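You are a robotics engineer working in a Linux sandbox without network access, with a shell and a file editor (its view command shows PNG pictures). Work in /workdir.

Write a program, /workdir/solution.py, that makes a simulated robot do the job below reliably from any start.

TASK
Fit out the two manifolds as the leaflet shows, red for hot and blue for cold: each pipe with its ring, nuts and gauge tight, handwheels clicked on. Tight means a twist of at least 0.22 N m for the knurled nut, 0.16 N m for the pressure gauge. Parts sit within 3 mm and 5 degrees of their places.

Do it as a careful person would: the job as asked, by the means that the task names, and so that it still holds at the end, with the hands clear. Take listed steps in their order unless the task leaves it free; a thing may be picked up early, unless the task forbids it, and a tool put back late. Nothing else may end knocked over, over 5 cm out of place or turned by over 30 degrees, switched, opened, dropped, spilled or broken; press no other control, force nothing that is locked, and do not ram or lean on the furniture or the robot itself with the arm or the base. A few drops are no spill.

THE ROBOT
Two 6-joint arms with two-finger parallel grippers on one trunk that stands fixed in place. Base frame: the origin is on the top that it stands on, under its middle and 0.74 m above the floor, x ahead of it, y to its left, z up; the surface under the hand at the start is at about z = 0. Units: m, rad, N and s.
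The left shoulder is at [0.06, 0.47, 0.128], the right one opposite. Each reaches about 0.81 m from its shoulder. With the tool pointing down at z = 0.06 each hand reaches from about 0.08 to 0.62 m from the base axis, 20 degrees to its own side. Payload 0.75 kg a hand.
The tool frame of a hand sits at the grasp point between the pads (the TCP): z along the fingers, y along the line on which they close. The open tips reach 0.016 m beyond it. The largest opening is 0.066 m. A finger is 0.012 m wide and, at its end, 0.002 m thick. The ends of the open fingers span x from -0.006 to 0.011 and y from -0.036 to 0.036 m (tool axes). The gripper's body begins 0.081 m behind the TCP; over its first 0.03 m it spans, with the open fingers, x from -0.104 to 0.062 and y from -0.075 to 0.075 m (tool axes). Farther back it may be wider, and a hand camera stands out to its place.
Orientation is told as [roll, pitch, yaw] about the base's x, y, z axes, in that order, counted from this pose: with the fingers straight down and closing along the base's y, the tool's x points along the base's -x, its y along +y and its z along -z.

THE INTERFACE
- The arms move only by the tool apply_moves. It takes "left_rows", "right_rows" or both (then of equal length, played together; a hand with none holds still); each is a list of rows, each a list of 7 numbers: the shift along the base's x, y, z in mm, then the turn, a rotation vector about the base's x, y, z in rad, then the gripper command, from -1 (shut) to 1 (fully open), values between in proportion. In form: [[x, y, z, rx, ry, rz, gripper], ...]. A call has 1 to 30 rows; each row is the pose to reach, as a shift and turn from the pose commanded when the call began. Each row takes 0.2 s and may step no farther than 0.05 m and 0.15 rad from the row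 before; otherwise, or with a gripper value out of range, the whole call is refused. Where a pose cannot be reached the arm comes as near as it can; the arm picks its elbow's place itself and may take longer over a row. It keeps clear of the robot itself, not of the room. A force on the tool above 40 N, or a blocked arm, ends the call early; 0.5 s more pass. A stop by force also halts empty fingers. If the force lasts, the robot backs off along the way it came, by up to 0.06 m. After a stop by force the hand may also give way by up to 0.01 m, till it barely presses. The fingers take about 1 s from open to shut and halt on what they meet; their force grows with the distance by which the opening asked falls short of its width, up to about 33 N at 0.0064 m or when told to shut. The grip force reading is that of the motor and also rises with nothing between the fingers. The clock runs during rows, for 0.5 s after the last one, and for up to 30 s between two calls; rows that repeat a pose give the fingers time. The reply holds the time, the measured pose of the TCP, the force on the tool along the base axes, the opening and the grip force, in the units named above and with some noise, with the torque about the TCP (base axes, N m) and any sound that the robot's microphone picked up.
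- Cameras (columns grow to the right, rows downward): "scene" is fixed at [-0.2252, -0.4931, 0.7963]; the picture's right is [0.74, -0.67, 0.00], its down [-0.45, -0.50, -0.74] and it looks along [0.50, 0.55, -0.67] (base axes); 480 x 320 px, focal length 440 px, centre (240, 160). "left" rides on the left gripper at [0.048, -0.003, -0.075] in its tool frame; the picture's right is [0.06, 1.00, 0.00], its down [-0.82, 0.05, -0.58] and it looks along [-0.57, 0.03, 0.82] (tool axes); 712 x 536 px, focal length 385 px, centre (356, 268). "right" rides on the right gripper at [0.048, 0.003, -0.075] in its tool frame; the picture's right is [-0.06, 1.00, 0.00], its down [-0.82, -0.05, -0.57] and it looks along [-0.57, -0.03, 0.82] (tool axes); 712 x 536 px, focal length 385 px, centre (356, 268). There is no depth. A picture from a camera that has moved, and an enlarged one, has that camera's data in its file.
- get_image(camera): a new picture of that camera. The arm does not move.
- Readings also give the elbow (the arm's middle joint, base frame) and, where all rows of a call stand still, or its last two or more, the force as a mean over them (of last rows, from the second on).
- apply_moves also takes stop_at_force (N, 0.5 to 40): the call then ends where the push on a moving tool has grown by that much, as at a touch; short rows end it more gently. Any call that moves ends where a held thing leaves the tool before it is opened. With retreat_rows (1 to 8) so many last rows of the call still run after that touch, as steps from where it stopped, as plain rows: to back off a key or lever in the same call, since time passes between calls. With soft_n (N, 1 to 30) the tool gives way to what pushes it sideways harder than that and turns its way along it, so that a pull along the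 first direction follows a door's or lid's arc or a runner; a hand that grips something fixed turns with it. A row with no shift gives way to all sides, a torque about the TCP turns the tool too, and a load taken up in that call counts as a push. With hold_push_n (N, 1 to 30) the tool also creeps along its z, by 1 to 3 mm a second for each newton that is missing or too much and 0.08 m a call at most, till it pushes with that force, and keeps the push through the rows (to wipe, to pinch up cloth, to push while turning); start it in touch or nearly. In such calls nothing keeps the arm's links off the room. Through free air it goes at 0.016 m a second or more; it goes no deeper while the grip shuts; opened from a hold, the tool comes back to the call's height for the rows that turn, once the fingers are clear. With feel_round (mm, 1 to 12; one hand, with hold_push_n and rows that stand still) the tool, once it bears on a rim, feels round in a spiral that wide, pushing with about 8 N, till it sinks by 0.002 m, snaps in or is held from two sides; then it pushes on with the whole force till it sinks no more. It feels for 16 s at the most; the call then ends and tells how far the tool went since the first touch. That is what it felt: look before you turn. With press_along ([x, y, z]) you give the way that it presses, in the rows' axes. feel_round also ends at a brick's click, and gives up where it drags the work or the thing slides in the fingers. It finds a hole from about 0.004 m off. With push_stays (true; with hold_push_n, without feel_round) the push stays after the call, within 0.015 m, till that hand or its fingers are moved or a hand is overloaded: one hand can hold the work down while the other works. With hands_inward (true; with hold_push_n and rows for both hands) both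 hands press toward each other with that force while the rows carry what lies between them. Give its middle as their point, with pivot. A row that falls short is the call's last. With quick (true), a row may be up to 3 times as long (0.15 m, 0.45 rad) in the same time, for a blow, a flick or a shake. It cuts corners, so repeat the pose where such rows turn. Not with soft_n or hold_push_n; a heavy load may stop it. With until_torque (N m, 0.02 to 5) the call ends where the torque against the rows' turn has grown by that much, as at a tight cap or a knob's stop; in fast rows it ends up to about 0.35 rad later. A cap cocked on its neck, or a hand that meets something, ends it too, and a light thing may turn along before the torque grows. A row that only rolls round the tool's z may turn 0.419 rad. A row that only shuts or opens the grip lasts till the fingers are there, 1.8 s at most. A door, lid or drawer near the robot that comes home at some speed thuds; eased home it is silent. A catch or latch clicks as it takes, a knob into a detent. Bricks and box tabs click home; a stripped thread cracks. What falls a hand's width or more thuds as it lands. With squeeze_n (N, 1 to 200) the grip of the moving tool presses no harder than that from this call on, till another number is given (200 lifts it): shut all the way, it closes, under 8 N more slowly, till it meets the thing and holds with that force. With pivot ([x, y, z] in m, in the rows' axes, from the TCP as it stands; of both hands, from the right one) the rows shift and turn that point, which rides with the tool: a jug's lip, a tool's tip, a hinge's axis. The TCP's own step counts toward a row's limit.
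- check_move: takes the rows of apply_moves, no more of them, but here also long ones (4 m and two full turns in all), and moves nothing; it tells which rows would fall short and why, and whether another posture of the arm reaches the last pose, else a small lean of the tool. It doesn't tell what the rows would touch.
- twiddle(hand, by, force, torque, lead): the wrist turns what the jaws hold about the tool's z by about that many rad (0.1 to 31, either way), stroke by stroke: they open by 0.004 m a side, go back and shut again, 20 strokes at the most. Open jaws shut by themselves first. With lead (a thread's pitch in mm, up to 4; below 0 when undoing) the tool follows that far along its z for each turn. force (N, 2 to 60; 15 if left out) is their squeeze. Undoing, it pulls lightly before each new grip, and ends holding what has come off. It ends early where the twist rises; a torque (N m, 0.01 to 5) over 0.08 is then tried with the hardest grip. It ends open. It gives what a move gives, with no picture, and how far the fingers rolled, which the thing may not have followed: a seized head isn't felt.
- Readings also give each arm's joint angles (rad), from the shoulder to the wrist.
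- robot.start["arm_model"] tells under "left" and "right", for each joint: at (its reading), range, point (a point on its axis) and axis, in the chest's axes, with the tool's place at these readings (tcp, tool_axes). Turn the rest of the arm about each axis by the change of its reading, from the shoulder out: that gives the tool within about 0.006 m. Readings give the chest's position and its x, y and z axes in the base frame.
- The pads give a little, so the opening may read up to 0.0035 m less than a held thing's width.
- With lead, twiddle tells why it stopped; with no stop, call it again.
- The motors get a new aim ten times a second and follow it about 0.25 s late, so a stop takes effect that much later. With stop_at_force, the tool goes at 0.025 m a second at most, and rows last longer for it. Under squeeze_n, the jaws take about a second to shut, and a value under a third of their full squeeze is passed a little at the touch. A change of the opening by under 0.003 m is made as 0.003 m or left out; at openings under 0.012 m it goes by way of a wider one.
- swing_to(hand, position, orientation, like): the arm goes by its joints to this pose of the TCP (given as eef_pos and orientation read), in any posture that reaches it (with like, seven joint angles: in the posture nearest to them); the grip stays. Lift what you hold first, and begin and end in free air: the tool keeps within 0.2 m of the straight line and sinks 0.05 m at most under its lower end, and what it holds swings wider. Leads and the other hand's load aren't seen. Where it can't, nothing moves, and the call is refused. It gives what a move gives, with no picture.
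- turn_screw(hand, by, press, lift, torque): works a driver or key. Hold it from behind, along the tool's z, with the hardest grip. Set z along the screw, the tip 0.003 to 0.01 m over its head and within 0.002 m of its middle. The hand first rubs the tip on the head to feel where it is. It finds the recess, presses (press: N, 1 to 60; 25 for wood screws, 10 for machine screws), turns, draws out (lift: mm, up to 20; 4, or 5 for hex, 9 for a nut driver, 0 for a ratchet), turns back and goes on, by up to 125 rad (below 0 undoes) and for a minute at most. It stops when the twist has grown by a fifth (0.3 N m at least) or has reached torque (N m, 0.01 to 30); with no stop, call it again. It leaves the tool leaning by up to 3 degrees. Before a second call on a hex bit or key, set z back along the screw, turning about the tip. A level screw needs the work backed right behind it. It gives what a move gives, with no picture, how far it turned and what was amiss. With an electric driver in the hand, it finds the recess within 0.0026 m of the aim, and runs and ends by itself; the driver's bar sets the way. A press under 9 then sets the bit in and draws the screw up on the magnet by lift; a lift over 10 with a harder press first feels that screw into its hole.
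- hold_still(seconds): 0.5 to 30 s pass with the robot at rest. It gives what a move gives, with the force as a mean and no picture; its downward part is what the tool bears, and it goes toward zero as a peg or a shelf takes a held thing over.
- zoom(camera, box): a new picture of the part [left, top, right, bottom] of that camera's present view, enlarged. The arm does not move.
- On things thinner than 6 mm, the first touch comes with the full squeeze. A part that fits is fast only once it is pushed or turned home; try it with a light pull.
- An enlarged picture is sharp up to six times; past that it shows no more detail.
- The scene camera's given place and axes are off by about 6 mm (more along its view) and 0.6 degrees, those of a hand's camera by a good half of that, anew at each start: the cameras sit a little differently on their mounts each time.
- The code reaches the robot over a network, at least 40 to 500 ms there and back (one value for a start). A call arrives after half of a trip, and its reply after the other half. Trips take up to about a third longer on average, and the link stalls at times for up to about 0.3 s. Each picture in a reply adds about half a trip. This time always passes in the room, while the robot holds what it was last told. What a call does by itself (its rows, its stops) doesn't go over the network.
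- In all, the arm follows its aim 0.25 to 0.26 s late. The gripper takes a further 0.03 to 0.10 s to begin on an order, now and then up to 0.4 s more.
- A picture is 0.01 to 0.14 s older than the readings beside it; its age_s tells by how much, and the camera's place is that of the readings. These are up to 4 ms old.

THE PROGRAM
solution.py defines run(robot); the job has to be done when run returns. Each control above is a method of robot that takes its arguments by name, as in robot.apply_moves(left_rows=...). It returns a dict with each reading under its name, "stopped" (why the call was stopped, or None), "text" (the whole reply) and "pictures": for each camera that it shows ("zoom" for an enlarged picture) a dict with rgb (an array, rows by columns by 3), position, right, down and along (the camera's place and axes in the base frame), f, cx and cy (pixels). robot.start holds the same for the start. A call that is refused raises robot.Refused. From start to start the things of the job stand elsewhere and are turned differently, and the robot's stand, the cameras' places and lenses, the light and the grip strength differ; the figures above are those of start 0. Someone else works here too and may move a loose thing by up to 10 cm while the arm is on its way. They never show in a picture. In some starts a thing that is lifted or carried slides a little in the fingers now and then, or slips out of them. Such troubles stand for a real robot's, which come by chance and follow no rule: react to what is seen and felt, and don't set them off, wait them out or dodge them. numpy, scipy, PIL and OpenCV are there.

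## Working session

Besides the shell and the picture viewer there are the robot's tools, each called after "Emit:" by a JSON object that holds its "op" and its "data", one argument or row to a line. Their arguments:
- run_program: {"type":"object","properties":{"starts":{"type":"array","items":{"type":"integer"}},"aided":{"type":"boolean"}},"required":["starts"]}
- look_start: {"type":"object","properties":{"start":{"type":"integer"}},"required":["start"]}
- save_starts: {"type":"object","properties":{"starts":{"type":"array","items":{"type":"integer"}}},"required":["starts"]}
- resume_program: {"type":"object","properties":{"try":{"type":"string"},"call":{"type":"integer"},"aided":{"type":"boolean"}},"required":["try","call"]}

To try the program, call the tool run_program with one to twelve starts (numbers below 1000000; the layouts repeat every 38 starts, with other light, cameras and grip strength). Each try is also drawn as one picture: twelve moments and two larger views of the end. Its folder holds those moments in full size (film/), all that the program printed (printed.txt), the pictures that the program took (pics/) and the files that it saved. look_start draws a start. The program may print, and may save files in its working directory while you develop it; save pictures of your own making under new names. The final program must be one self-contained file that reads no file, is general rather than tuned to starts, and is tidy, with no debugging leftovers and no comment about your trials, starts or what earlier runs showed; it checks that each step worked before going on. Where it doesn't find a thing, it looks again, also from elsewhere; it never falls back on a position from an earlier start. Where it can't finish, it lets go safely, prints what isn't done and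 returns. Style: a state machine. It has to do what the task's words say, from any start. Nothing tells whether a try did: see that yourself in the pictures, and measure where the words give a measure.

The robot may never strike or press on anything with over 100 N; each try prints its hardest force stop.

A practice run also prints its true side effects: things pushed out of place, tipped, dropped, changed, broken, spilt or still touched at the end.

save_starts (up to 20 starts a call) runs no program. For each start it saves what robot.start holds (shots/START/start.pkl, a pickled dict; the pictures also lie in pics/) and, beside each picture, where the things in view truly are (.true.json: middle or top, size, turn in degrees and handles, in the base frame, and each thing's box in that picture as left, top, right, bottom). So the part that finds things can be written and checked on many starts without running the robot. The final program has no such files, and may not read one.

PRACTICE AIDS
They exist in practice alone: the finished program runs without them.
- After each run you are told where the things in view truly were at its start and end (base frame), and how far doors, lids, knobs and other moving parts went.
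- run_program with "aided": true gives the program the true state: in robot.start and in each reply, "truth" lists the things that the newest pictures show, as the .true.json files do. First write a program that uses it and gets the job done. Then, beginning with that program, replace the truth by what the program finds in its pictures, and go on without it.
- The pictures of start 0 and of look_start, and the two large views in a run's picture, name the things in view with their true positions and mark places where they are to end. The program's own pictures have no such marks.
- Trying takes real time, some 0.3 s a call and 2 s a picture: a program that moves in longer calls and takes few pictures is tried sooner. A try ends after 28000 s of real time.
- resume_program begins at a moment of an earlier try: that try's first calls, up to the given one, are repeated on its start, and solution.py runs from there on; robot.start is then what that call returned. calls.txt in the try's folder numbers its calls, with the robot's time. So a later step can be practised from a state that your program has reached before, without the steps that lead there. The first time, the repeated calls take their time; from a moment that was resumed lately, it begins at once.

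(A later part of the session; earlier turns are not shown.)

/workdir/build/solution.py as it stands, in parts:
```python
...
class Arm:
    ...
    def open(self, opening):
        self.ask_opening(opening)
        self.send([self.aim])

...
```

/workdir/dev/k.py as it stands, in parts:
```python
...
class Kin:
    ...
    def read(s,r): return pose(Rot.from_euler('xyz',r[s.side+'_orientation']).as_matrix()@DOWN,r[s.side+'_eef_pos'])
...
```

```bash
cd /workdir; cat src/70_job.py
```

```text
# ---------------------------------------------------------------- the state machine

class Job:
    """Each state is a method that does one step, checks it, and returns the next state."""
    MOST_SETBACKS, MOST_CARRIES, MOST_VIEWS, TOO_COSTLY = 30, 12, 30, 25
    STROKE, FREE_TURN, MOST_TURN, PAD_MIDDLE = 2.72, 16.5, 36, 3.5 * MM

    def __init__(self, robot):
        self.robot, self.arms = robot, [Arm(robot, side) for side in ('left', 'right')]
        self.arm = self.mounter = self.arms[0]
        self.calibration = Calibration(self.arms)
        self.table = Table(self.calibration)
        self.scout = Scout(self.table, self.arms)
        self.seats, self.undone, self.decoys = list(SEATS), [], []
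        self.part = self.hold = self.goal = self.entry = None
        self.start_seat()

    def run(self, state):
        retries = {self.inspect: self.choose, self.approach: self.choose, self.grasp: self.choose,
                   self.set_down: self.carry, self.aim: self.carry, self.insert: self.carry, self.release: self.check,
                   self.screw: self.check, self.tighten: self.screw, self.press: self.check,
                   self.let_go: self.skip, self.finish: None}
        while state:
            if self.setbacks > self.MOST_SETBACKS and self.hold is None and state not in (self.finish, self.done):
                state = self.skip
            try:
                state = state()
            except (Halt, ValueError, self.robot.Refused) as trouble:
                print(f'Backing off from "{state.__name__}": {trouble}')
                state = self.recover(retries.get(state, state))

    # -- helpers

    @property
    def seat(self):
        return self.seats[0]

    def start_seat(self):
        self.setbacks, self.carries, self.turned, self.table.failed = 0, 0, 0, []

    def on_seat(self, height):
        return carry(self.calibration.plate, (*self.seat.place, height))

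    def missing(self, kind):
        return sum(seat.kind is kind for seat in self.seats) - sum(part.kind is kind for part in self.table.loose)

    def holding(self):
        return abs(self.arm.opening - self.part.kind.width) < 0.004

    def held_point(self, height):
        """A point on the held part's axis, so far above its foot, in the tool's frame."""
        return carry(self.hold, (height - self.part.kind.half) * Z)

    def travel(self, goal, opening=None):
        """Takes the hand, with what it holds, to a pose."""
        arm = self.arm
        if arm.adrift:
            self.lift(arm.tool()[2, 3] + 0.02)
        fingers = finger_points(round(max(arm.opening, opening or 0), 3))
        if self.hold is not None:
            fingers = np.r_[fingers, part_points(self.part.kind, self.hold)]
        path = Terrain(self.table).route(arm, goal, fingers)
        if opening is not None:
            arm.ask_opening(opening)
        arm.follow(path, rest=True)
        if self.hold is not None and not self.holding():
            raise Halt('the part is gone')

    def lift(self, height):
        """Raises the hand straight up until its tips are at that height."""
        rungs = ladder(self.arm, self.arm.tool(), min(height + TIPS, HIGHEST))
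        if rungs:
            self.arm.follow([q for _, q in rungs], rest=True)
        self.arm.anchor()

    def use(self, arm):
        if arm is not self.arm:
            self.travel(parking(self.arm))
            self.arm = arm

    def look(self):
        """Takes a picture with the hand in use, and learns from the plate if it shows."""
        view, rods = self.arm.look(), []
        if self.calibration.place is not None:
            parts = self.table.loose + self.table.mounted
            if self.hold is not None:
                parts = parts + [Part(self.part.kind, self.arm.tool() @ self.hold)]
            rods = moved_rods(inverse(self.calibration.plate), [part.rod() for part in parts])
        self.calibration.sight(view, rods)
        return view

    def look_out(self, arms):
        """Takes the most telling picture that one of these arms can; an arm must first see the plate."""
        terrain, choices = Terrain(self.table), []
        for arm in arms:
            need = self.table.on_plate(self.scout.cells) * 1.0 if self.calibration.count(arm) < 2 else self.scout.need
            gain, lookout = self.scout.best(arm, terrain, need)
            choices.append((gain * (1.4 if arm is self.arm else 1), arm, lookout))
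        _, arm, lookout = max(choices, key=lambda choice: choice[0])
        self.use(arm)
        self.travel(lookout, FULL_OPENING)
        self.scout.note(self.look())

    def upright(self, roll, tips, x):
        """The tool straight down over the seat: its wrist rolled so, its tips at that height, the seat's axis at x."""
        at = self.on_seat(tips + TIPS)
        toward = at - self.arm.shoulder
        axes = about_z(np.arctan2(toward[1], toward[0])) @ DOWN
        axes = axes @ about_z(roll - self.arm.joints(pose(axes, at))[5])
        return pose(axes, at - x * axes[:, 0])

    def seating(self, terrain, arm, part, hold):
        """The cost and the tool's pose for mounting a part as it is held. A fallen one has to be stood up first."""
        fallen = lean(part.axis) > 1 and not part.kind.two_way
        if fallen or arm is not self.mounter or part.kind is not self.seat.kind:
            return np.inf, None
        middle = self.on_seat(self.seat.lands + part.kind.half)
        cost, tool = terrain.placing(arm, part.kind, hold, middle, self.seat.rise, self.seat.aside)
        return cost + 2 * tilt(hold) ** 2, tool

    def fetching(self, parts):
        """The cheapest way to bring one of the parts to the seat or to a clearing: cost, and part, arm and grasp."""
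        at_seat, choices = Terrain(self.table, spare=self.on_seat(0)), []
        clearings = at_seat.clearings(self.mounter)
        for part in parts:
            terrain = Terrain(self.table, but=part)
            choices += [(cost + 1 - part.score, part, arm, tool, hold)
                        for arm in self.arms for cost, tool, hold in terrain.grasps(arm, part)]
        least, plan = self.TOO_COSTLY, None
        for cost, part, arm, tool, hold in sorted(choices, key=lambda choice: choice[0]):
            onward = self.seating(at_seat, arm, part, hold)[0] if cost < least else np.inf
            if cost + RELAY_COST < min(least, cost + onward):
                onward = min(onward, RELAY_COST + at_seat.setting_down(arm, part, hold, clearings, self.mounter)[0])
            if cost + onward < least:
                least, plan = cost + onward, (part, arm, tool)
        return least, plan

    # -- states that find things

    def wake(self):
        for arm in self.arms:
            arm.anchor()
        return self.find_plate

    def find_plate(self):
        other = self.arms[1]
        other.follow([other.joints(parking(other))], rest=True)
        for yaw, y in itertools.product((0, -0.9, 0.9), (0.2, 0.32, 0.1)):
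            self.arm.follow([self.arm.joints(pose(about_z(yaw) @ DOWN, (0.24, y, 0.3)))], rest=True)
            view = self.look()
            if self.calibration.place is not None:
                self.scout.focus(self.calibration.plate[:3, 3], 0.42)
                self.scout.note(view)
                return self.survey
        return self.finish

    def survey(self):
        for arm, count in zip(self.arms, (7, 4)):
            while sum(view.arm is arm for view in self.scout.views) < count:
                self.look_out([arm])
        return self.search

    def search(self):
        """Looks on for the parts whose places aren't known, and takes less sure finds as it goes on."""
        table, scout = self.table, self.scout
        for _ in range(2):
            self.look_out(self.arms)
        views = [locate(view) for view in scout.views]
        for view in views[scout.used:]:
            table.survey(view)
        table.map()
        scout.used, scout.rounds = len(views), scout.rounds + 1
        for kind in dict.fromkeys(seat.kind for seat in self.seats):
            self.gather(kind)
        table.map()
        wanted = any(self.missing(seat.kind) > 0 for seat in self.seats)
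        if any(part.kind is self.seat.kind for part in table.loose) and (not wanted or scout.rounds > 3):
            return self.choose
        return self.search if len(views) < self.MOST_VIEWS else self.skip

    def gather(self, kind):
        """Admits the finds of a kind. Upright ones come first, unless a part has just been lost."""
        scout, finds = self.scout, []
        searches = [(scout.views, kind.rests[:1])]
        if scout.rounds > 3 or self.setbacks and kind is self.seat.kind:
            searches.append((scout.views if scout.rounds == 4 else scout.views[-2:], kind.rests[1:]))
        if scout.rounds > 2 and kind is self.seat.kind:
            searches.append((scout.views[-2:], kind.leans))
        for pictures, ways in searches:
            if self.missing(kind) > 0:
                for part in self.table.spot(pictures, scout.views, kind, ways, scout.covers):
                    letdowns = sum(decoy.kind is kind and norm(decoy.at - part.at) < 0.02 for decoy in self.decoys)
                    finds.append(part.marked_down(0.15 * letdowns))
                self.admit(finds, 0.65)
        self.admit(finds, max(0.65 - 0.05 * scout.rounds, 0.45))

    def admit(self, finds, least):
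        """Adds as many of the finds to the loose parts as are missing, but none where something else is known to be."""
        for part in likeliest(finds):
            if part.score > least and self.missing(part.kind) > 0 and self.table.vacant(part.at):
                if all(norm(part.at - other.at) > 0.015 for other in self.table.loose):
                    self.table.loose.append(part)

    def forget(self, part):
        """Drops a find that did not hold up, and looks anew. If it was unsure, finds there will count for less."""
        self.table.loose.remove(part)
        if part.score < 0.65:
            self.decoys.append(part)
        return self.lost(part.at)

    def lost(self, place):
        self.setbacks += 1
        self.scout.focus(place, 0.14)
        return self.search

    # -- states that fetch a part

    def choose(self):
        """Picks the part to take for the next seat; or, if that is hemmed in, a neighbour to move out of the way."""
        if not self.seats:
            return self.finish
        kind, loose = self.seat.kind, self.table.loose
        parts = [part for part in loose if part.kind is kind]
        if not parts:
            self.scout.focus(self.calibration.plate[:3, 3], 0.42)
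            return self.search
        cost, plan = self.fetching(parts)
        for other in [other for other in loose if other.kind is not kind and any(map(other.adjoins, parts))]:
            if cost > 2 * RELAY_COST:
                moving, way = self.fetching([other])
                loose.remove(other)
                moving += self.fetching(parts)[0]
                loose.append(other)
                if moving < cost:
                    cost, plan = moving, way
        if plan is None:
            self.table.tread(parts[0], 0.012 + 0.003 * self.setbacks)
            self.setbacks += 1
            return self.forget(parts[0])
        self.part, arm, self.goal = plan
        self.use(arm)
        return self.approach if self.part.upright or self.part.inspected else self.inspect

    def inspect(self):
        """Looks down at a fallen or doubtful part from two sides, to tell how it lies."""
        part, views = self.part, []
        for tool in Terrain(self.table).close_ups(self.arm, part.at):
            self.travel(tool, FULL_OPENING)
            views.append(self.look())
        found = self.table.identify(views, part) if views else part
        part.T, part.score, part.inspected = found.T, found.score, True
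        return self.choose if found.score > 0.52 else self.forget(part)

    def approach(self):
        """Looks at the part from just above it."""
        part = self.part
        self.travel(hover_over(self.goal), part.kind.opening)
        found = self.table.examine(self.look(), part, 0.015)
        if found.score < 0.65 and not part.inspected:
            return self.inspect
        if found.score < 0.3:
            self.table.failed.append(self.goal)
            return self.forget(part)
        change = gap(part.T, found.T)
        self.goal = found.T @ inverse(part.T) @ self.goal
        part.T, part.score = found.T, max(part.score, found.score)
        if norm(change[:3]) > 0.007 or norm(change[3:]) > 0.15:
            self.setbacks += 1
            return self.choose
        return self.grasp

    def grasp(self):
        arm, part = self.arm, self.part
        part.inspected = False
        arm.glide(self.goal, 0.009, touch=True)
        if arm.tool()[2, 3] < self.goal[2, 3] + 0.007:
            arm.settle(self.goal, PINCH, within=1.2 * MM, touch=True)
        miss = carry(arm.tool(), PINCH) - carry(self.goal, PINCH)
        if norm(miss) > 5 * MM or miss[2] > 0.55 * part.kind.half:
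            raise Halt('something is in the way')
        arm.relax()
        arm.shut()
        if not self.holding():
            arm.open(part.kind.opening)
            self.table.failed.append(self.goal)
            return self.forget(part)
        self.carries = 0
        hold = inverse(arm.tool()) @ part.T
        if part.kind.two_way and hold[2, 2] > 0:
            hold = hold @ pose(DOWN)
        axis = unit(hold[:3, 2] * (1, 0, 1))
        self.hold = pose(align(hold[:3, 2], axis) @ hold[:3, :3], hold[:3, 3] * (1, 0, 1))
        self.table.loose.remove(part)
        return self.carry

    def carry(self):
        """Decides whether the part goes to its seat as it is held, or is first put on the table to be taken anew."""
        self.carries += 1
        if self.carries > self.MOST_CARRIES:
            return self.let_go
        terrain = Terrain(self.table, spare=self.on_seat(0))
        direct, self.goal = self.seating(terrain, self.arm, self.part, self.hold)
        direct += 0.3 * (self.carries - 1) ** 2
        if direct > RELAY_COST:
            clearings = terrain.clearings(self.mounter)
            cost, tool = terrain.setting_down(self.arm, self.part, self.hold, clearings, self.mounter)
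            if cost + RELAY_COST + 1 < direct:
                self.goal = tool
                return self.set_down
        return self.aim if direct < np.inf else self.let_go

    def refit_hold(self, view):
        """Finds how the part sits in the fingers now, and rights the goal by that. Tells whether the goal still does.

        A ring mirrors what is around it, so it is taken to have moved only where that fits far better.
        """
        kind, before, mount = self.part.kind, self.hold, self.arm.camera.mount
        best, least = None, 0.5
        for angle in [None] * (kind is RING) + sorted(np.arange(-6, 7) * 0.25, key=abs):
            unmoved, hold = angle is None, pose(about_y(angle or 0), PINCH) @ pose(at=-PINCH) @ before
            slide, swivel = (MM, 0) if unmoved else (3 * MM, 0.1)
            spread = np.diag([slide, 0.3 * MM, slide, 0.01, swivel, 0])[:, [0, 2, 1, 3, 4]]
            spread = np.c_[lever(inverse(hold) @ pose(at=PINCH)) @ spread, (0, 0, 0, 0, 0, 0.2)]
            fit = view.best_fit(kind.shape, inverse(mount) @ hold, spread, enough=0.6 if unmoved else 0.9)
            if fit.share > least:
                best, least = fit, fit.share + (0.2 if unmoved else 0.05)
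            if best and best.share > 0.65:
                break
        if best is None:
            self.table.failed.append(self.goal)
            return False
        self.hold = mount @ best.T
        axes = align((self.goal @ self.hold)[:3, 2], (self.goal @ before)[:3, 2]) @ self.goal[:3, :3]
        self.goal = pose(axes, (self.goal @ before)[:3, 3] - axes @ self.hold[:3, 3])
        change = gap(before, self.hold)
        return norm(change[:3]) < 0.005 and norm(change[3:5]) < 0.12

    def set_down(self):
        """Puts the held part in a clearing, from where the mounting arm can take it well."""
        arm, kind = self.arm, self.part.kind
        self.travel(raised(self.goal, HOVER))
        if not (self.refit_hold(self.look()) and arm.reaches(self.goal)):
            return self.carry
        arm.glide(raised(self.goal, 0.008), 0.012)
        arm.glide(raised(self.goal, -1.5 * MM), 0.004, touch=True)
        arm.relax()
        planned = self.goal @ self.hold
        self.table.loose.append(Part(kind, shifted(planned, (arm.tool() @ self.hold - planned)[:3, 3] * (1, 1, 0))))
        if not self.table.loose[-1].upright:
            self.table.failed.append(self.goal)
        self.hold = None
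        arm.open(kind.opening)
        self.lift(arm.tool()[2, 3] + 0.02)
        self.setbacks += 1
        return self.choose

    # -- states that mount it

    def aim(self):
        """Looks at the held part and at its seat from close by."""
        seat = self.seat
        self.travel(raised(self.goal, seat.rise, seat.aside))
        view, self.arm.clicks = self.look(), 0
        if not self.holding():
            raise Halt('the part is gone')
        if not (self.refit_hold(view) and self.arm.reaches(raised(self.goal, seat.rise))):
            return self.carry
        self.entry = self.on_seat(seat.meets)
        if seat.on_pipe:
            pipe, T = PIPES[seat.manifold], pose(at=self.on_seat(0.1))
            spread = lever(pose(at=-0.035 * Z)) @ np.diag([0.4 * MM, 0.4 * MM, 0.5 * MM, 0.03, 0.03, 0])
            held, port = Part(seat.kind, self.arm.tool() @ self.hold), (self.on_seat(0), self.on_seat(0.09), 0.012)
            rods = moved_rods(inverse(T), [held.rod(), port])
            fit = view.fit(pipe.shape, inverse(view.eye) @ T, spread, (12, 10, 8, 6, 4, 3, 2, 2), rods)
            if fit.share < 0.4:
                raise Halt('the pipe does not show')
            self.entry = carry(view.eye @ fit.T, pipe.half * Z)
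        return self.insert

    def insert(self):
        """Lowers the part in steps, each a light push beyond where it is. Where it sticks, it tries to the side."""
        arm, seat = self.arm, self.seat
        guide, axes = self.held_point(seat.meets - seat.catches), self.goal[:3, :3]
        end = self.on_seat(seat.lands + seat.meets - seat.catches)

        def at(foot, side=0):
            share = (seat.catches - foot) / (seat.catches - seat.lands)
            point = self.entry + np.clip(share, 0, 1) * (end - self.entry) * (1, 1, 0) + (foot - seat.catches) * Z
            return pose(axes, point + side - axes @ guide)

        arm.glide(at(seat.meets + 0.012), 0.015)
        arm.glide(at(seat.catches + 0.004), 0.008, touch=seat.catches < seat.meets)
        foot, side, stalls = seat.catches + 0.003, 0, 0
        arm.settle(at(foot), guide, touch=seat.catches < seat.meets)
        while stalls < 5 and self.holding():
            sliding = seat.on_pipe and seat.lands + 0.012 < foot < seat.catches - 0.006
            wanted = max(foot - (0.02 if sliding else 0.007), seat.lands + 0.005 if sliding else seat.lands - 0.002)
            arm.glide(at(wanted, side), 0.008 if sliding else 0.004, touch=True)
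            miss = carry(arm.tool(), guide) - carry(at(wanted), guide)
            before, foot = foot, wanted + miss[2]
            if norm(miss[:2]) > 0.007:
                break
            if foot < seat.lands + (0.0028 if foot > before - 0.001 else 0.0015) or seat.clicks and arm.clicks:
                return self.release
            if foot > before - 0.002 and foot > seat.lands + 0.0028:
                aside = min(0.6 + 0.7 * self.carries, 2.6) * MM * (stalls > 0)
                side = aside * about_z(1.9 * (stalls + self.setbacks))[:, 0]
                arm.glide(at(foot + 0.002, side), touch=True)
                stalls += 1
        raise Halt('the part did not go in')

    def release(self):
        self.arm.relax()
        self.hold = None
        self.arm.open(self.seat.kind.opening)
        return self.fastening() or self.check

    def fastening(self):
        """The state that makes the part fast on its seat, if it needs one."""
        return self.press if self.seat.clicks else self.screw if self.seat.twist else None

    def straddle(self, roll, x):
        """Turns the open fingers round the seated part, centred so as not to drag it, and readies them to grip."""
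        arm, tips = self.arm, self.seat.tips
        arm.open(min(self.seat.kind.width + 0.013, FULL_OPENING))
        arm.settle(self.upright(arm.q[5], tips, 0), within=1.5 * MM, rest=True)
        arm.roll(roll)
        arm.settle(self.upright(roll, tips, x), within=MM)
        arm.relax()

    def screw(self):
        """Runs the part down its thread with a light grip, stroke by stroke, until it resists or the fingers skid."""
        arm = self.arm
        while self.turned < self.MOST_TURN:
            self.straddle(-self.STROKE, 0.5 * MM)
            arm.shut(squeeze=14)
            if not self.holding():
                arm.open(self.seat.kind.opening)
                self.setbacks += 3
                return self.check
            centre = arm.tool()[:2, 3]
            while arm.q[5] < self.STROKE - 0.1:
                before, free = arm.q[5], self.FREE_TURN - self.turned
                pace, span = (0.39, free) if free > 0.5 else (0.08, 0.7)
                stopped = arm.roll(min(before + span, self.STROKE), pace, until_torque=0.12)['stopped']
                self.turned += arm.q[5] - before
                if stopped or arm.twist > 0.17 or norm(arm.tool()[:2, 3] - centre) > 0.003:
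                    arm.relax()
                    return self.tighten
            arm.relax()
        self.turned = 0
        raise Halt('the thread does not take')

    def tighten(self):
        """Twists with the full grip, in small steps, until the wrist reads the torque that is wanted."""
        arm, seat = self.arm, self.seat
        self.straddle(arm.q[5] - np.pi * (arm.q[5] > 1.9), self.PAD_MIDDLE)
        arm.shut()
        start, twists = arm.q[5], [0, 0, 0]
        while np.mean(twists[-3:]) < seat.twist and arm.q[5] - start < 0.7 and len(twists) < 60:
            arm.roll(arm.aim[5] + np.clip((seat.twist - twists[-1]) / 5, 0.012, 0.04))
            twists.append(arm.twist)
        tight = np.mean(twists[-3:]) > 0.9 * seat.twist and self.holding()
        arm.relax()
        arm.open(seat.kind.opening)
        if not tight:
            raise Halt('it is not tight')
        return self.done

    def press(self):
        """Presses on the handwheel's hub with shut fingertips until it clicks, unless it did so as it was put on."""
        arm, seat = self.arm, self.seat
        top, clicks = seat.lands + 2 * seat.kind.half, arm.clicks
        self.lift(top + 0.012)
        arm.shut()
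        roll = arm.q[5]
        arm.glide(self.upright(roll, top + 0.009, self.PAD_MIDDLE), 0.01)
        arm.settle(self.upright(roll, top + 0.007, self.PAD_MIDDLE), within=MM)
        for depth in np.arange(0.003, 0.026, 0.0025):
            arm.glide(self.upright(roll, top - depth, self.PAD_MIDDLE), 0.005, touch=True)
            if arm.clicks > clicks or arm.push > 35:
                break
        self.lift(top + 0.02)
        if not arm.clicks:
            raise Halt('there was no click')
        return self.done

    def check(self):
        """Looks whether the part sits on its seat."""
        seat, kind = self.seat, self.seat.kind
        part = Part(kind, pose(at=self.on_seat(seat.lands + kind.half)))
        for roll in (self.arm.q[5], wrap(self.arm.q[5] + 2)):
            tips = max(part.at[2] + kind.half + 0.03, seat.meets + 0.012)
            self.travel(self.upright(np.clip(roll, -2.6, 2.6), tips, -0.012), FULL_OPENING)
            if self.table.seated(self.look(), part):
                return self.fastening() or self.done
        return self.lost(part.at)

    def done(self):
        seat = self.seat
        self.table.mounted.append(Part(seat.kind, pose(at=self.on_seat(seat.home + seat.kind.half))))
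        self.seats.pop(0)
        self.start_seat()
        return self.choose

    # -- states for when things go wrong, and the end

    def recover(self, retry):
        """Backs off after a halt, and goes on with the state 'retry' unless the part was dropped."""
        arm = self.arm
        self.setbacks += 1
        self.table.failed.append(arm.tool() if self.goal is None else self.goal)
        place = arm.tool()[:3, 3]
        try:
            arm.relax()
            if self.hold is None and arm.grip < -0.9:
                arm.open(min(arm.opening + 0.012, FULL_OPENING))
            self.lift(place[2] + 0.03)
        except (Halt, self.robot.Refused):
            self.setbacks += 1
        if self.hold is not None and not self.holding():
            self.hold = None
            over_seat = arm is self.mounter and norm((place - self.on_seat(0))[:2]) < 0.02
            return self.check if over_seat else self.lost(place)
        return retry

    def let_go(self):
        """Lays a part that can't be stood upright on the table just as it is held."""
        arm, kind, axes = self.arm, self.part.kind, self.arm.tool()[:3, :3]
        lowest = (np.r_[finger_points(kind.opening), part_points(kind, self.hold)] @ axes[2]).min()
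        terrain = Terrain(self.table)
        tools = [pose(about_z(spin) @ axes, place + (0.002 - lowest) * Z)
                 for place in terrain.clearings(arm) for spin in SPINS[::2]]
        tool = min(tools, key=lambda T: terrain.rate(arm, T, kind.opening, raised(T, HOVER)), default=arm.tool())
        try:
            self.travel(raised(tool, HOVER))
            arm.glide(tool, 0.008, touch=True)
        finally:
            self.hold = None
            arm.open(kind.opening)
        return self.lost(tool[:3, 3])

    def skip(self):
        """Gives up the present seat and those that build on it."""
        if self.calibration.place is None or not self.seats:
            return self.finish
        self.undone += [seat for seat in self.seats if seat.place == self.seat.place]
        self.seats = [seat for seat in self.seats if seat not in self.undone]
        self.start_seat()
        return self.choose

    def finish(self):
        for seat in self.undone + self.seats:
            print('Not done:', seat.name)
        if self.calibration.place is not None:
            self.travel(parking(self.arm))
        return None


def run(robot):
    job = Job(robot)
    job.run(job.wake)
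```

```bash
cd /workdir; cp build/solution.py solution.py; cp -r src src_v12; cp solution.py fallback_v12.py; python -c "import ast;ast.parse(open('solution.py').read())"
```

```text
(no output)
```

Emit:
{"op": "run_program", "data": {
  "starts": [324,327,328,329,330,331,332,333,334,335,336,337]
}}

```text
start 324: the program ran to its end; ended at 1247 s after 628 calls; force stops 0; side effects: none; picture: runs/043_start324/film.png
truly, at the start (base frame, m): pipe stub middle [0.265, 0.365, 0.044], turned -90.0 degrees; copper ring middle [0.513, 0.138, 0.005], turned -16.0 degrees; pipe stub middle [0.385, 0.365, 0.044], turned -90.0 degrees; copper ring middle [0.174, 0.287, 0.005], turned 70.0 degrees; pipe stub middle [0.445, 0.365, 0.044], turned -90.0 degrees; copper ring middle [0.479, 0.444, 0.005], turned -31.0 degrees; pipe stub middle [0.325, 0.365, 0.044], turned -90.0 degrees; copper ring middle [0.503, 0.266, 0.005], turned 10.0 degrees; knurled nut middle [0.335, -0.072, 0.013], turned 111.0 degrees; knurled nut middle [0.408, -0.089, 0.013], turned -65.0 degrees; knurled nut middle [0.168, -0.201, 0.013], turned -155.0 degrees; knurled nut middle [0.08, 0.048, 0.013], turned 9.0 degrees; valve handwheel middle [0.198, -0.071, 0.01], turned 11.0 degrees; valve handwheel middle [0.585, -0.144, 0.01], turned -118.0 degrees; pressure gauge middle [0.509, -0.067, 0.019], turned 16.0 degrees; subpanel cover middle [0.403, -0.41, 0.016], turned -180.0 degrees
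truly, at the end (base frame, m): pipe stub middle [0.361, 0.105, 0.1], turned -105.0 degrees; pipe stub middle [0.361, 0.17, 0.1], turned -132.0 degrees; pipe stub middle [0.269, 0.17, 0.1], turned -136.0 degrees; pipe stub middle [0.269, 0.105, 0.1], turned -135.0 degrees; knurled nut middle [0.361, 0.105, 0.082], turned -166.0 degrees; knurled nut middle [0.269, 0.17, 0.082], turned -148.0 degrees; knurled nut middle [0.269, 0.105, 0.082], turned -58.0 degrees; knurled nut middle [0.361, 0.17, 0.082], turned 26.0 degrees; valve handwheel middle [0.361, 0.24, 0.09], turned -2.0 degrees; valve handwheel middle [0.269, 0.24, 0.09], turned 40.0 degrees; pressure gauge middle [0.269, 0.025, 0.087], turned -172.0 degrees; subpanel cover middle [0.403, -0.41, 0.016], turned -180.0 degrees; breaker schedule card middle [0.622, -0.355, 0.059], turned -90.0 degrees

start 327: the program ran to its end; ended at 1060 s after 626 calls; force stops 0; side effects: none; picture: runs/043_start327/film.png
truly, at the start (base frame, m): pipe stub middle [0.265, 0.465, 0.044], turned -90.0 degrees; copper ring middle [0.191, 0.58, 0.005], turned -59.0 degrees; pipe stub middle [0.385, 0.465, 0.044], turned -90.0 degrees; copper ring middle [0.491, 0.344, 0.005], turned -150.0 degrees; pipe stub middle [0.445, 0.465, 0.044], turned -90.0 degrees; copper ring middle [0.348, 0.577, 0.005], turned 156.0 degrees; pipe stub middle [0.325, 0.465, 0.044], turned -90.0 degrees; copper ring middle [0.185, 0.533, 0.005], turned 80.0 degrees; knurled nut middle [0.43, -0.112, 0.013], turned 92.0 degrees; knurled nut middle [0.32, -0.062, 0.013], turned -153.0 degrees; knurled nut middle [0.183, 0.218, 0.013], turned -40.0 degrees; knurled nut middle [0.161, 0.054, 0.013], turned -134.0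 degrees; valve handwheel middle [0.474, 0.104, 0.01], turned 96.0 degrees; valve handwheel middle [0.597, -0.043, 0.01], turned 167.0 degrees; pressure gauge middle [0.447, 0.017, 0.021], turned -9.0 degrees; subpanel cover middle [0.403, -0.31, 0.016], turned -180.0 degrees
truly, at the end (base frame, m): pipe stub middle [0.361, 0.271, 0.1], turned -150.0 degrees; pipe stub middle [0.361, 0.205, 0.1], turned -134.0 degrees; pipe stub middle [0.269, 0.205, 0.1], turned -120.0 degrees; pipe stub middle [0.27, 0.27, 0.1], turned -150.0 degrees; knurled nut middle [0.269, 0.27, 0.082], turned -34.0 degrees; knurled nut middle [0.361, 0.27, 0.082], turned 168.0 degrees; knurled nut middle [0.269, 0.205, 0.082], turned -33.0 degrees; knurled nut middle [0.361, 0.205, 0.082], turned -9.0 degrees; valve handwheel middle [0.361, 0.34, 0.09], turned 125.0 degrees; valve handwheel middle [0.269, 0.34, 0.09], turned 38.0 degrees; pressure gauge middle [0.269, 0.125, 0.087], turned -29.0 degrees; subpanel cover middle [0.403, -0.31, 0.016], turned -180.0 degrees; cable entry middle [0.225, -0.26, 0.017], turned -90.0 degrees; cable entry middle [0.225, -0.19, 0.017], turned -90.0 degrees; leaflet middle [0.636, 0.264, 0.133], turned -86.0 degrees; leaflet middle [0.654, -0.58, 0.133], turned -90.0 degrees

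start 328: the program ran to its end; ended at 1573 s after 830 calls; force stops 3, the hardest at 40 N; side effects: none; picture: runs/043_start328/film.png
truly, at the start (base frame, m): pipe stub middle [0.265, 0.315, 0.044], turned -90.0 degrees; pipe stub middle [0.385, 0.315, 0.044], turned -90.0 degrees; copper ring middle [0.488, 0.361, 0.005], turned -118.0 degrees; pipe stub middle [0.445, 0.315, 0.044], turned -90.0 degrees; copper ring middle [0.307, 0.496, 0.005], turned 139.0 degrees; pipe stub middle [0.325, 0.315, 0.044], turned -90.0 degrees; copper ring middle [0.093, 0.186, 0.005], turned 165.0 degrees; knurled nut middle [0.463, 0.103, 0.013], turned 176.0 degrees; knurled nut middle [0.467, 0.005, 0.013], turned 30.0 degrees; knurled nut middle [0.435, -0.228, 0.013], turned 14.0 degrees; knurled nut middle [0.13, -0.048, 0.013], turned 136.0 degrees; valve handwheel middle [0.379, -0.151, 0.01], turned 95.0 degrees; valve handwheel middle [0.497, 0.208, 0.01], turned -121.0 degrees; pressure gauge middle [0.497, -0.076, 0.019], turned 165.0 degrees; cable entry middle [0.225, -0.34, 0.017], turned -90.0 degrees; leaflet middle [0.654, 0.08, 0.133], turned -90.0 degrees
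truly, at the end (base frame, m): pipe stub middle [0.361, 0.121, 0.1], turned -122.0 degrees; pipe stub middle [0.361, 0.056, 0.1], turned -120.0 degrees; pipe stub middle [0.269, 0.055, 0.1], turned -139.0 degrees; pipe stub middle [0.269, 0.12, 0.1], turned -120.0 degrees; knurled nut middle [0.361, 0.12, 0.082], turned 34.0 degrees; knurled nut middle [0.269, 0.12, 0.082], turned -104.0 degrees; knurled nut middle [0.269, 0.055, 0.082], turned 52.0 degrees; knurled nut middle [0.361, 0.055, 0.082], turned -159.0 degrees; valve handwheel middle [0.361, 0.19, 0.09], turned -158.0 degrees; valve handwheel middle [0.269, 0.19, 0.09], turned -92.0 degrees; pressure gauge middle [0.269, -0.025, 0.087], turned -144.0 degrees; subpanel cover middle [0.403, -0.46, 0.016], turned -180.0 degrees; cable entry middle [0.225, -0.34, 0.017], turned -90.0 degrees; breaker schedule card middle [0.622, -0.405, 0.059], turned -90.0 degrees
Backing off from "tighten": it is not tight
Backing off from "tighten": it is not tight
Backing off from "grasp": stopped in row 2 (left hand): the force on the tool passed its limit at 40 N (the readings are from after the stop); the commanded pose is now the measured one
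Backing off from "grasp": stopped in row 2 (left hand): the force on the tool passed its limit at 40 N (the readings are from after the stop); the commanded pose is now the measured one
Backing off from "tighten": it is not tight

start 329: the program ran to its end; ended at 911 s after 562 calls; force stops 0; side effects: none; picture: runs/043_start329/film.png
truly, at the start (base frame, m): pipe stub middle [0.265, 0.465, 0.044], turned -90.0 degrees; copper ring middle [0.384, 0.614, 0.005], turned -175.0 degrees; pipe stub middle [0.385, 0.465, 0.044], turned -90.0 degrees; copper ring middle [0.475, 0.256, 0.005], turned -178.0 degrees; pipe stub middle [0.445, 0.465, 0.044], turned -90.0 degrees; copper ring middle [0.483, 0.391, 0.005], turned 26.0 degrees; pipe stub middle [0.325, 0.465, 0.044], turned -90.0 degrees; copper ring middle [0.191, 0.419, 0.005], turned -45.0 degrees; knurled nut middle [0.251, 0.001, 0.013], turned -162.0 degrees; knurled nut middle [0.365, -0.067, 0.013], turned -174.0 degrees; knurled nut middle [0.141, 0.242, 0.013], turned 81.0 degrees; knurled nut middle [0.392, -0.138, 0.013], turned 36.0 degrees; valve handwheel middle [0.342, 0.021, 0.01], turned 161.0 degrees; valve handwheel middle [0.584, 0.024, 0.01], turned -89.0 degrees; pressure gauge middle [0.198, 0.078, 0.019], turned -91.0 degrees; leaflet middle [0.64, 0.315, 0.133], turned -87.0 degrees
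truly, at the end (base frame, m): pipe stub middle [0.361, 0.205, 0.1], turned -135.0 degrees; pipe stub middle [0.361, 0.27, 0.1], turned -163.0 degrees; pipe stub middle [0.269, 0.27, 0.1], turned 150.0 degrees; pipe stub middle [0.269, 0.205, 0.1], turned -135.0 degrees; knurled nut middle [0.361, 0.205, 0.082], turned -139.0 degrees; knurled nut middle [0.269, 0.205, 0.082], turned -150.0 degrees; knurled nut middle [0.361, 0.27, 0.082], turned 14.0 degrees; knurled nut middle [0.269, 0.27, 0.082], turned 33.0 degrees; valve handwheel middle [0.361, 0.34, 0.09], turned -169.0 degrees; valve handwheel middle [0.269, 0.34, 0.09], turned -103.0 degrees; pressure gauge middle [0.269, 0.125, 0.087], turned -26.0 degrees; subpanel cover middle [0.403, -0.31, 0.016], turned -180.0 degrees; leaflet middle [0.64, 0.315, 0.133], turned -87.0 degrees; cable entry middle [0.225, -0.19, 0.017], turned -90.0 degrees; leaflet middle [0.654, -0.58, 0.133], turned -90.0 degrees; breaker schedule card middle [0.622, -0.255, 0.059], turned -90.0 degrees
Backing off from "aim": stopped in row 7 (left hand): the held thing left the tool; the commanded pose is now the measured one
Backing off from "aim": stopped in row 6 (left hand): the held thing left the tool; the commanded pose is now the measured one

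start 330: the program ran to its end; ended at 1177 s after 718 calls; force stops 1, the hardest at 40 N; side effects: none; picture: runs/043_start330/film.png
truly, at the start (base frame, m): pipe stub middle [0.265, 0.315, 0.044], turned -90.0 degrees; copper ring middle [0.48, 0.003, 0.005], turned -70.0 degrees; pipe stub middle [0.385, 0.315, 0.044], turned -90.0 degrees; copper ring middle [0.159, 0.056, 0.005], turned -132.0 degrees; pipe stub middle [0.445, 0.315, 0.044], turned -90.0 degrees; copper ring middle [0.447, 0.199, 0.005], turned -57.0 degrees; pipe stub middle [0.325, 0.315, 0.044], turned -90.0 degrees; copper ring middle [0.493, 0.43, 0.005], turned 9.0 degrees; knurled nut middle [0.479, -0.092, 0.013], turned -74.0 degrees; knurled nut middle [0.378, -0.155, 0.013], turned -154.0 degrees; knurled nut middle [0.175, -0.086, 0.013], turned 136.0 degrees; knurled nut middle [0.374, -0.254, 0.013], turned 88.0 degrees; valve handwheel middle [0.44, 0.072, 0.01], turned -179.0 degrees; valve handwheel middle [0.04, -0.123, 0.01], turned -150.0 degrees; pressure gauge middle [0.535, -0.181, 0.019], turned 82.0 degrees; cable entry middle [0.225, -0.41, 0.017], turned -90.0 degrees
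truly, at the end (base frame, m): pipe stub middle [0.361, 0.055, 0.1], turned -134.0 degrees; pipe stub middle [0.361, 0.12, 0.1], turned -134.0 degrees; pipe stub middle [0.269, 0.12, 0.1], turned -134.0 degrees; pipe stub middle [0.269, 0.055, 0.1], turned -120.0 degrees; knurled nut middle [0.269, 0.12, 0.082], turned -156.0 degrees; knurled nut middle [0.361, 0.12, 0.082], turned -173.0 degrees; knurled nut middle [0.361, 0.055, 0.082], turned -171.0 degrees; knurled nut middle [0.269, 0.055, 0.082], turned 141.0 degrees; valve handwheel middle [0.361, 0.19, 0.09], turned 121.0 degrees; valve handwheel middle [0.269, 0.19, 0.09], turned -23.0 degrees; pressure gauge middle [0.269, -0.025, 0.087], turned -178.0 degrees; subpanel cover middle [0.403, -0.46, 0.016], turned -180.0 degrees; cable entry middle [0.225, -0.41, 0.017], turned -90.0 degrees; cable entry middle [0.225, -0.34, 0.017], turned -90.0 degrees; breaker schedule card middle [0.622, -0.405, 0.059], turned -90.0 degrees
Backing off from "tighten": it is not tight
Backing off from "tighten": it is not tight
Backing off from "grasp": stopped in row 2 (left hand): the force on the tool passed its limit at 40 N (the readings are from after the stop); the commanded pose is now the measured one

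start 331: the program ran to its end; ended at 1004 s after 604 calls; force stops 0; side effects: none; picture: runs/043_start331/film.png
truly, at the start (base frame, m): pipe stub middle [0.265, 0.465, 0.044], turned -90.0 degrees; copper ring middle [0.138, 0.319, 0.005], turned -165.0 degrees; pipe stub middle [0.385, 0.465, 0.044], turned -90.0 degrees; copper ring middle [0.321, 0.42, 0.005], turned -176.0 degrees; pipe stub middle [0.445, 0.465, 0.044], turned -90.0 degrees; copper ring middle [0.151, 0.601, 0.005], turned 20.0 degrees; pipe stub middle [0.325, 0.465, 0.044], turned -90.0 degrees; copper ring middle [0.461, 0.364, 0.005], turned -76.0 degrees; knurled nut middle [0.3, -0.006, 0.013], turned 123.0 degrees; knurled nut middle [0.499, 0.158, 0.013], turned -28.0 degrees; knurled nut middle [0.481, 0.091, 0.013], turned 3.0 degrees; knurled nut middle [0.577, -0.072, 0.013], turned 49.0 degrees; valve handwheel middle [0.387, -0.047, 0.01], turned -64.0 degrees; valve handwheel middle [0.437, -0.135, 0.01], turned -40.0 degrees; pressure gauge middle [0.221, 0.104, 0.031], turned 97.0 degrees; subpanel cover middle [0.403, -0.31, 0.016], turned -180.0 degrees
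truly, at the end (base frame, m): pipe stub middle [0.361, 0.205, 0.1], turned -135.0 degrees; pipe stub middle [0.361, 0.27, 0.1], turned -150.0 degrees; pipe stub middle [0.269, 0.27, 0.1], turned -150.0 degrees; pipe stub middle [0.269, 0.205, 0.1], turned -135.0 degrees; knurled nut middle [0.361, 0.205, 0.082], turned -155.0 degrees; knurled nut middle [0.269, 0.205, 0.082], turned 60.0 degrees; knurled nut middle [0.361, 0.27, 0.082], turned -61.0 degrees; knurled nut middle [0.269, 0.27, 0.082], turned 146.0 degrees; valve handwheel middle [0.361, 0.34, 0.09], turned -64.0 degrees; valve handwheel middle [0.269, 0.34, 0.09], turned -41.0 degrees; pressure gauge middle [0.269, 0.125, 0.087], turned 172.0 degrees; subpanel cover middle [0.403, -0.31, 0.016], turned -180.0 degrees; cable entry middle [0.225, -0.19, 0.017], turned -90.0 degrees; leaflet middle [0.654, -0.58, 0.133], turned -90.0 degrees; leaflet middle [0.654, 0.23, 0.133], turned -90.0 degrees; breaker schedule card middle [0.622, -0.255, 0.059], turned -90.0 degrees
Backing off from "aim": stopped in row 5 (left hand): the held thing left the tool; the commanded pose is now the measured one

start 332: the program ran to its end; ended at 1560 s after 762 calls; force stops 0; side effects: none; picture: runs/043_start332/film.png
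truly, at the start (base frame, m): pipe stub middle [0.265, 0.365, 0.044], turned -90.0 degrees; copper ring middle [0.5, 0.155, 0.005], turned -23.0 degrees; pipe stub middle [0.385, 0.365, 0.044], turned -90.0 degrees; copper ring middle [0.453, 0.283, 0.005], turned 14.0 degrees; pipe stub middle [0.445, 0.365, 0.044], turned -90.0 degrees; copper ring middle [0.232, 0.448, 0.005], turned -164.0 degrees; pipe stub middle [0.325, 0.365, 0.044], turned -90.0 degrees; copper ring middle [0.322, 0.532, 0.005], turned -5.0 degrees; knurled nut middle [0.154, 0.186, 0.013], turned -116.0 degrees; knurled nut middle [0.101, -0.118, 0.013], turned -164.0 degrees; knurled nut middle [0.297, -0.11, 0.013], turned -85.0 degrees; knurled nut middle [0.31, -0.213, 0.013], turned -2.0 degrees; valve handwheel middle [0.406, -0.121, 0.01], turned 112.0 degrees; valve handwheel middle [0.072, 0.101, 0.01], turned 24.0 degrees; pressure gauge middle [0.51, -0.204, 0.019], turned 24.0 degrees; subpanel cover middle [0.403, -0.41, 0.016], turned -180.0 degrees
truly, at the end (base frame, m): pipe stub middle [0.361, 0.105, 0.1], turned -105.0 degrees; pipe stub middle [0.361, 0.17, 0.1], turned -134.0 degrees; pipe stub middle [0.269, 0.105, 0.1], turned -135.0 degrees; pipe stub middle [0.269, 0.17, 0.1], turned -135.0 degrees; knurled nut middle [0.361, 0.105, 0.082], turned 116.0 degrees; knurled nut middle [0.269, 0.17, 0.082], turned -98.0 degrees; knurled nut middle [0.361, 0.17, 0.082], turned -155.0 degrees; knurled nut middle [0.269, 0.105, 0.082], turned 53.0 degrees; valve handwheel middle [0.361, 0.24, 0.09], turned 97.0 degrees; valve handwheel middle [0.269, 0.24, 0.09], turned 24.0 degrees; pressure gauge middle [0.269, 0.025, 0.087], turned -71.0 degrees; subpanel cover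 middle [0.403, -0.41, 0.016], turned -180.0 degrees; cable entry middle [0.225, -0.29, 0.017], turned -90.0 degrees; breaker schedule card middle [0.622, -0.355, 0.059], turned -90.0 degrees; leaflet middle [0.654, 0.223, 0.133], turned -92.0 degrees; leaflet middle [0.654, -0.68, 0.133], turned -90.0 degrees

start 333: the program ran to its end; ended at 1014 s after 568 calls; force stops 0; side effects: none; picture: runs/043_start333/film.png
truly, at the start (base frame, m): pipe stub middle [0.265, 0.365, 0.044], turned -90.0 degrees; copper ring middle [0.488, 0.293, 0.005], turned 49.0 degrees; pipe stub middle [0.385, 0.365, 0.044], turned -90.0 degrees; pipe stub middle [0.445, 0.365, 0.044], turned -90.0 degrees; pipe stub middle [0.325, 0.365, 0.044], turned -90.0 degrees; copper ring middle [0.433, 0.517, 0.005], turned -2.0 degrees; knurled nut middle [0.382, -0.053, 0.013], turned 88.0 degrees; knurled nut middle [0.149, 0.128, 0.013], turned 151.0 degrees; knurled nut middle [0.486, 0.064, 0.013], turned -75.0 degrees; knurled nut middle [0.233, -0.067, 0.013], turned -147.0 degrees; valve handwheel middle [0.386, -0.169, 0.01], turned -40.0 degrees; valve handwheel middle [0.251, -0.194, 0.01], turned -164.0 degrees; pressure gauge middle [0.465, -0.025, 0.019], turned -40.0 degrees; neutral bar middle [0.225, -0.465, 0.012], turned 0.0 degrees; subpanel cover middle [0.403, -0.41, 0.016], turned -180.0 degrees; breaker schedule card middle [0.622, -0.355, 0.059], turned -90.0 degrees
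truly, at the end (base frame, m): pipe stub middle [0.361, 0.105, 0.1], turned -120.0 degrees; pipe stub middle [0.361, 0.17, 0.1], turned -134.0 degrees; pipe stub middle [0.269, 0.105, 0.1], turned -135.0 degrees; pipe stub middle [0.269, 0.17, 0.1], turned -135.0 degrees; knurled nut middle [0.269, 0.17, 0.082], turned 37.0 degrees; knurled nut middle [0.361, 0.105, 0.082], turned -88.0 degrees; knurled nut middle [0.269, 0.105, 0.082], turned 97.0 degrees; knurled nut middle [0.361, 0.17, 0.082], turned 116.0 degrees; valve handwheel middle [0.361, 0.24, 0.09], turned -40.0 degrees; valve handwheel middle [0.269, 0.24, 0.09], turned -134.0 degrees; pressure gauge middle [0.269, 0.025, 0.087], turned 28.0 degrees; subpanel cover middle [0.403, -0.41, 0.016], turned -180.0 degrees; neutral bar middle [0.225, -0.465, 0.012], turned 0.0 degrees; cable entry middle [0.225, -0.36, 0.017], turned -90.0 degrees; breaker schedule card middle [0.622, -0.355, 0.059], turned -90.0 degrees

start 334: the program ran to its end; ended at 1182 s after 700 calls; force stops 0; side effects: none; picture: runs/043_start334/film.png
truly, at the start (base frame, m): pipe stub middle [0.265, 0.365, 0.044], turned -90.0 degrees; copper ring middle [0.458, 0.109, 0.005], turned 164.0 degrees; pipe stub middle [0.385, 0.365, 0.044], turned -90.0 degrees; copper ring middle [0.549, 0.37, 0.005], turned 155.0 degrees; pipe stub middle [0.445, 0.365, 0.044], turned -90.0 degrees; copper ring middle [0.49, 0.294, 0.005], turned -157.0 degrees; pipe stub middle [0.325, 0.365, 0.044], turned -90.0 degrees; copper ring middle [0.466, 0.245, 0.005], turned -159.0 degrees; knurled nut middle [0.171, 0.108, 0.013], turned -123.0 degrees; knurled nut middle [0.355, -0.061, 0.013], turned -91.0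 degrees; knurled nut middle [0.415, -0.102, 0.013], turned 112.0 degrees; valve handwheel middle [0.456, 0.026, 0.01], turned 123.0 degrees; pressure gauge middle [0.439, 0.134, 0.019], turned 169.0 degrees; subpanel cover middle [0.403, -0.41, 0.016], turned -180.0 degrees; cable entry middle [0.225, -0.29, 0.017], turned -90.0 degrees; breaker schedule card middle [0.622, -0.355, 0.059], turned -90.0 degrees
truly, at the end (base frame, m): pipe stub middle [0.361, 0.105, 0.1], turned -120.0 degrees; pipe stub middle [0.361, 0.17, 0.1], turned -134.0 degrees; pipe stub middle [0.269, 0.105, 0.1], turned -135.0 degrees; pipe stub middle [0.269, 0.17, 0.1], turned -130.0 degrees; knurled nut middle [0.361, 0.105, 0.082], turned 108.0 degrees; knurled nut middle [0.361, 0.17, 0.082], turned 175.0 degrees; knurled nut middle [0.269, 0.105, 0.082], turned 40.0 degrees; knurled nut middle [0.269, 0.17, 0.082], turned -144.0 degrees; valve handwheel middle [0.361, 0.24, 0.09], turned 121.0 degrees; valve handwheel middle [0.269, 0.24, 0.09], turned 108.0 degrees; pressure gauge middle [0.269, 0.025, 0.087], turned 72.0 degrees; subpanel cover middle [0.403, -0.41, 0.016], turned -180.0 degrees; cable entry middle [0.225, -0.29, 0.017], turned -90.0 degrees; breaker schedule card middle [0.622, -0.355, 0.059], turned -90.0 degrees; leaflet middle [0.654, -0.68, 0.133], turned -90.0 degrees

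start 335: the program ran to its end; ended at 1070 s after 599 calls; force stops 0; side effects: none; picture: runs/043_start335/film.png
truly, at the start (base frame, m): pipe stub middle [0.265, 0.365, 0.044], turned -90.0 degrees; copper ring middle [0.138, 0.108, 0.005], turned 152.0 degrees; pipe stub middle [0.385, 0.365, 0.044], turned -90.0 degrees; copper ring middle [0.19, 0.34, 0.005], turned 103.0 degrees; pipe stub middle [0.445, 0.365, 0.044], turned -90.0 degrees; copper ring middle [0.382, 0.485, 0.005], turned -84.0 degrees; pipe stub middle [0.325, 0.365, 0.044], turned -90.0 degrees; copper ring middle [0.527, 0.436, 0.005], turned -17.0 degrees; knurled nut middle [0.161, -0.134, 0.013], turned 54.0 degrees; knurled nut middle [0.327, -0.075, 0.013], turned -26.0 degrees; knurled nut middle [0.281, -0.15, 0.013], turned -46.0 degrees; knurled nut middle [0.436, 0.092, 0.013], turned 11.0 degrees; valve handwheel middle [0.397, -0.197, 0.01], turned 78.0 degrees; valve handwheel middle [0.457, 0.167, 0.01], turned 119.0 degrees; pressure gauge middle [0.496, 0.019, 0.019], turned 149.0 degrees; subpanel cover middle [0.403, -0.41, 0.016], turned -180.0 degrees
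truly, at the end (base frame, m): pipe stub middle [0.361, 0.105, 0.1], turned -105.0 degrees; pipe stub middle [0.361, 0.17, 0.1], turned -134.0 degrees; pipe stub middle [0.269, 0.17, 0.1], turned -136.0 degrees; pipe stub middle [0.269, 0.105, 0.1], turned -135.0 degrees; knurled nut middle [0.361, 0.105, 0.082], turned 151.0 degrees; knurled nut middle [0.361, 0.17, 0.082], turned -63.0 degrees; knurled nut middle [0.269, 0.105, 0.082], turned 50.0 degrees; knurled nut middle [0.269, 0.17, 0.082], turned -144.0 degrees; valve handwheel middle [0.361, 0.24, 0.09], turned 111.0 degrees; valve handwheel middle [0.269, 0.24, 0.09], turned 60.0 degrees; pressure gauge middle [0.269, 0.025, 0.087], turned 166.0 degrees; subpanel cover middle [0.403, -0.41, 0.016], turned -180.0 degrees; breaker schedule card middle [0.622, -0.355, 0.059], turned -90.0 degrees; leaflet middle [0.654, -0.68, 0.133], turned -90.0 degrees

start 336: the program ran to its end; ended at 1275 s after 600 calls; force stops 0; side effects: none; picture: runs/043_start336/film.png
truly, at the start (base frame, m): pipe stub middle [0.265, 0.365, 0.044], turned -90.0 degrees; copper ring middle [0.14, 0.362, 0.005], turned -146.0 degrees; pipe stub middle [0.385, 0.365, 0.044], turned -90.0 degrees; copper ring middle [0.324, 0.535, 0.005], turned 70.0 degrees; pipe stub middle [0.445, 0.365, 0.044], turned -90.0 degrees; copper ring middle [0.484, 0.521, 0.005], turned 173.0 degrees; pipe stub middle [0.325, 0.365, 0.044], turned -90.0 degrees; copper ring middle [0.507, 0.16, 0.005], turned -46.0 degrees; knurled nut middle [0.199, -0.052, 0.013], turned 68.0 degrees; knurled nut middle [0.353, -0.216, 0.013], turned -50.0 degrees; knurled nut middle [0.136, -0.14, 0.013], turned -5.0 degrees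; knurled nut middle [0.441, -0.231, 0.013], turned -45.0 degrees; valve handwheel middle [0.148, 0.161, 0.01], turned -57.0 degrees; valve handwheel middle [0.307, -0.065, 0.01], turned 50.0 degrees; pressure gauge middle [0.443, -0.092, 0.019], turned 41.0 degrees; subpanel cover middle [0.403, -0.41, 0.016], turned -180.0 degrees
truly, at the end (base frame, m): pipe stub middle [0.361, 0.17, 0.1], turned -135.0 degrees; pipe stub middle [0.361, 0.105, 0.1], turned -120.0 degrees; pipe stub middle [0.269, 0.105, 0.1], turned -135.0 degrees; pipe stub middle [0.269, 0.17, 0.1], turned -135.0 degrees; knurled nut middle [0.361, 0.105, 0.082], turned 166.0 degrees; knurled nut middle [0.269, 0.105, 0.082], turned -69.0 degrees; knurled nut middle [0.361, 0.17, 0.082], turned 2.0 degrees; knurled nut middle [0.269, 0.17, 0.082], turned -121.0 degrees; valve handwheel middle [0.361, 0.24, 0.09], turned 45.0 degrees; valve handwheel middle [0.269, 0.24, 0.09], turned 79.0 degrees; pressure gauge middle [0.269, 0.025, 0.087], turned 105.0 degrees; subpanel cover middle [0.403, -0.41, 0.016], turned -180.0 degrees; breaker schedule card middle [0.622, -0.355, 0.059], turned -90.0 degrees; leaflet middle [0.654, -0.68, 0.133], turned -90.0 degrees

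start 337: the program ran to its end; ended at 1032 s after 622 calls; force stops 0; side effects: none; picture: runs/043_start337/film.png
truly, at the start (base frame, m): pipe stub middle [0.265, 0.365, 0.044], turned -90.0 degrees; copper ring middle [0.487, 0.255, 0.005], turned 0.0 degrees; pipe stub middle [0.385, 0.365, 0.044], turned -90.0 degrees; copper ring middle [0.16, 0.319, 0.005], turned -73.0 degrees; pipe stub middle [0.445, 0.365, 0.044], turned -90.0 degrees; copper ring middle [0.28, 0.425, 0.005], turned 137.0 degrees; pipe stub middle [0.325, 0.365, 0.044], turned -90.0 degrees; copper ring middle [0.548, 0.449, 0.005], turned -70.0 degrees; knurled nut middle [0.068, 0.055, 0.013], turned 15.0 degrees; knurled nut middle [0.378, -0.167, 0.013], turned -175.0 degrees; knurled nut middle [0.175, -0.089, 0.013], turned -13.0 degrees; knurled nut middle [0.487, 0.028, 0.013], turned 135.0 degrees; valve handwheel middle [0.481, 0.193, 0.01], turned 52.0 degrees; valve handwheel middle [0.359, -0.096, 0.01], turned -178.0 degrees; pressure gauge middle [0.496, -0.176, 0.019], turned -153.0 degrees; subpanel cover middle [0.403, -0.41, 0.016], turned -180.0 degrees
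truly, at the end (base frame, m): pipe stub middle [0.361, 0.171, 0.1], turned -118.0 degrees; pipe stub middle [0.361, 0.105, 0.1], turned -120.0 degrees; pipe stub middle [0.269, 0.105, 0.1], turned -135.0 degrees; pipe stub middle [0.269, 0.17, 0.1], turned -135.0 degrees; knurled nut middle [0.269, 0.105, 0.082], turned 99.0 degrees; knurled nut middle [0.269, 0.17, 0.082], turned 177.0 degrees; knurled nut middle [0.361, 0.105, 0.082], turned 68.0 degrees; knurled nut middle [0.361, 0.17, 0.082], turned 37.0 degrees; valve handwheel middle [0.361, 0.24, 0.09], turned 82.0 degrees; valve handwheel middle [0.269, 0.24, 0.09], turned -163.0 degrees; pressure gauge middle [0.269, 0.025, 0.087], turned 21.0 degrees; subpanel cover middle [0.403, -0.41, 0.016], turned -180.0 degrees; cable entry middle [0.225, -0.29, 0.017], turned -90.0 degrees; breaker schedule card middle [0.622, -0.355, 0.059], turned -90.0 degrees
```

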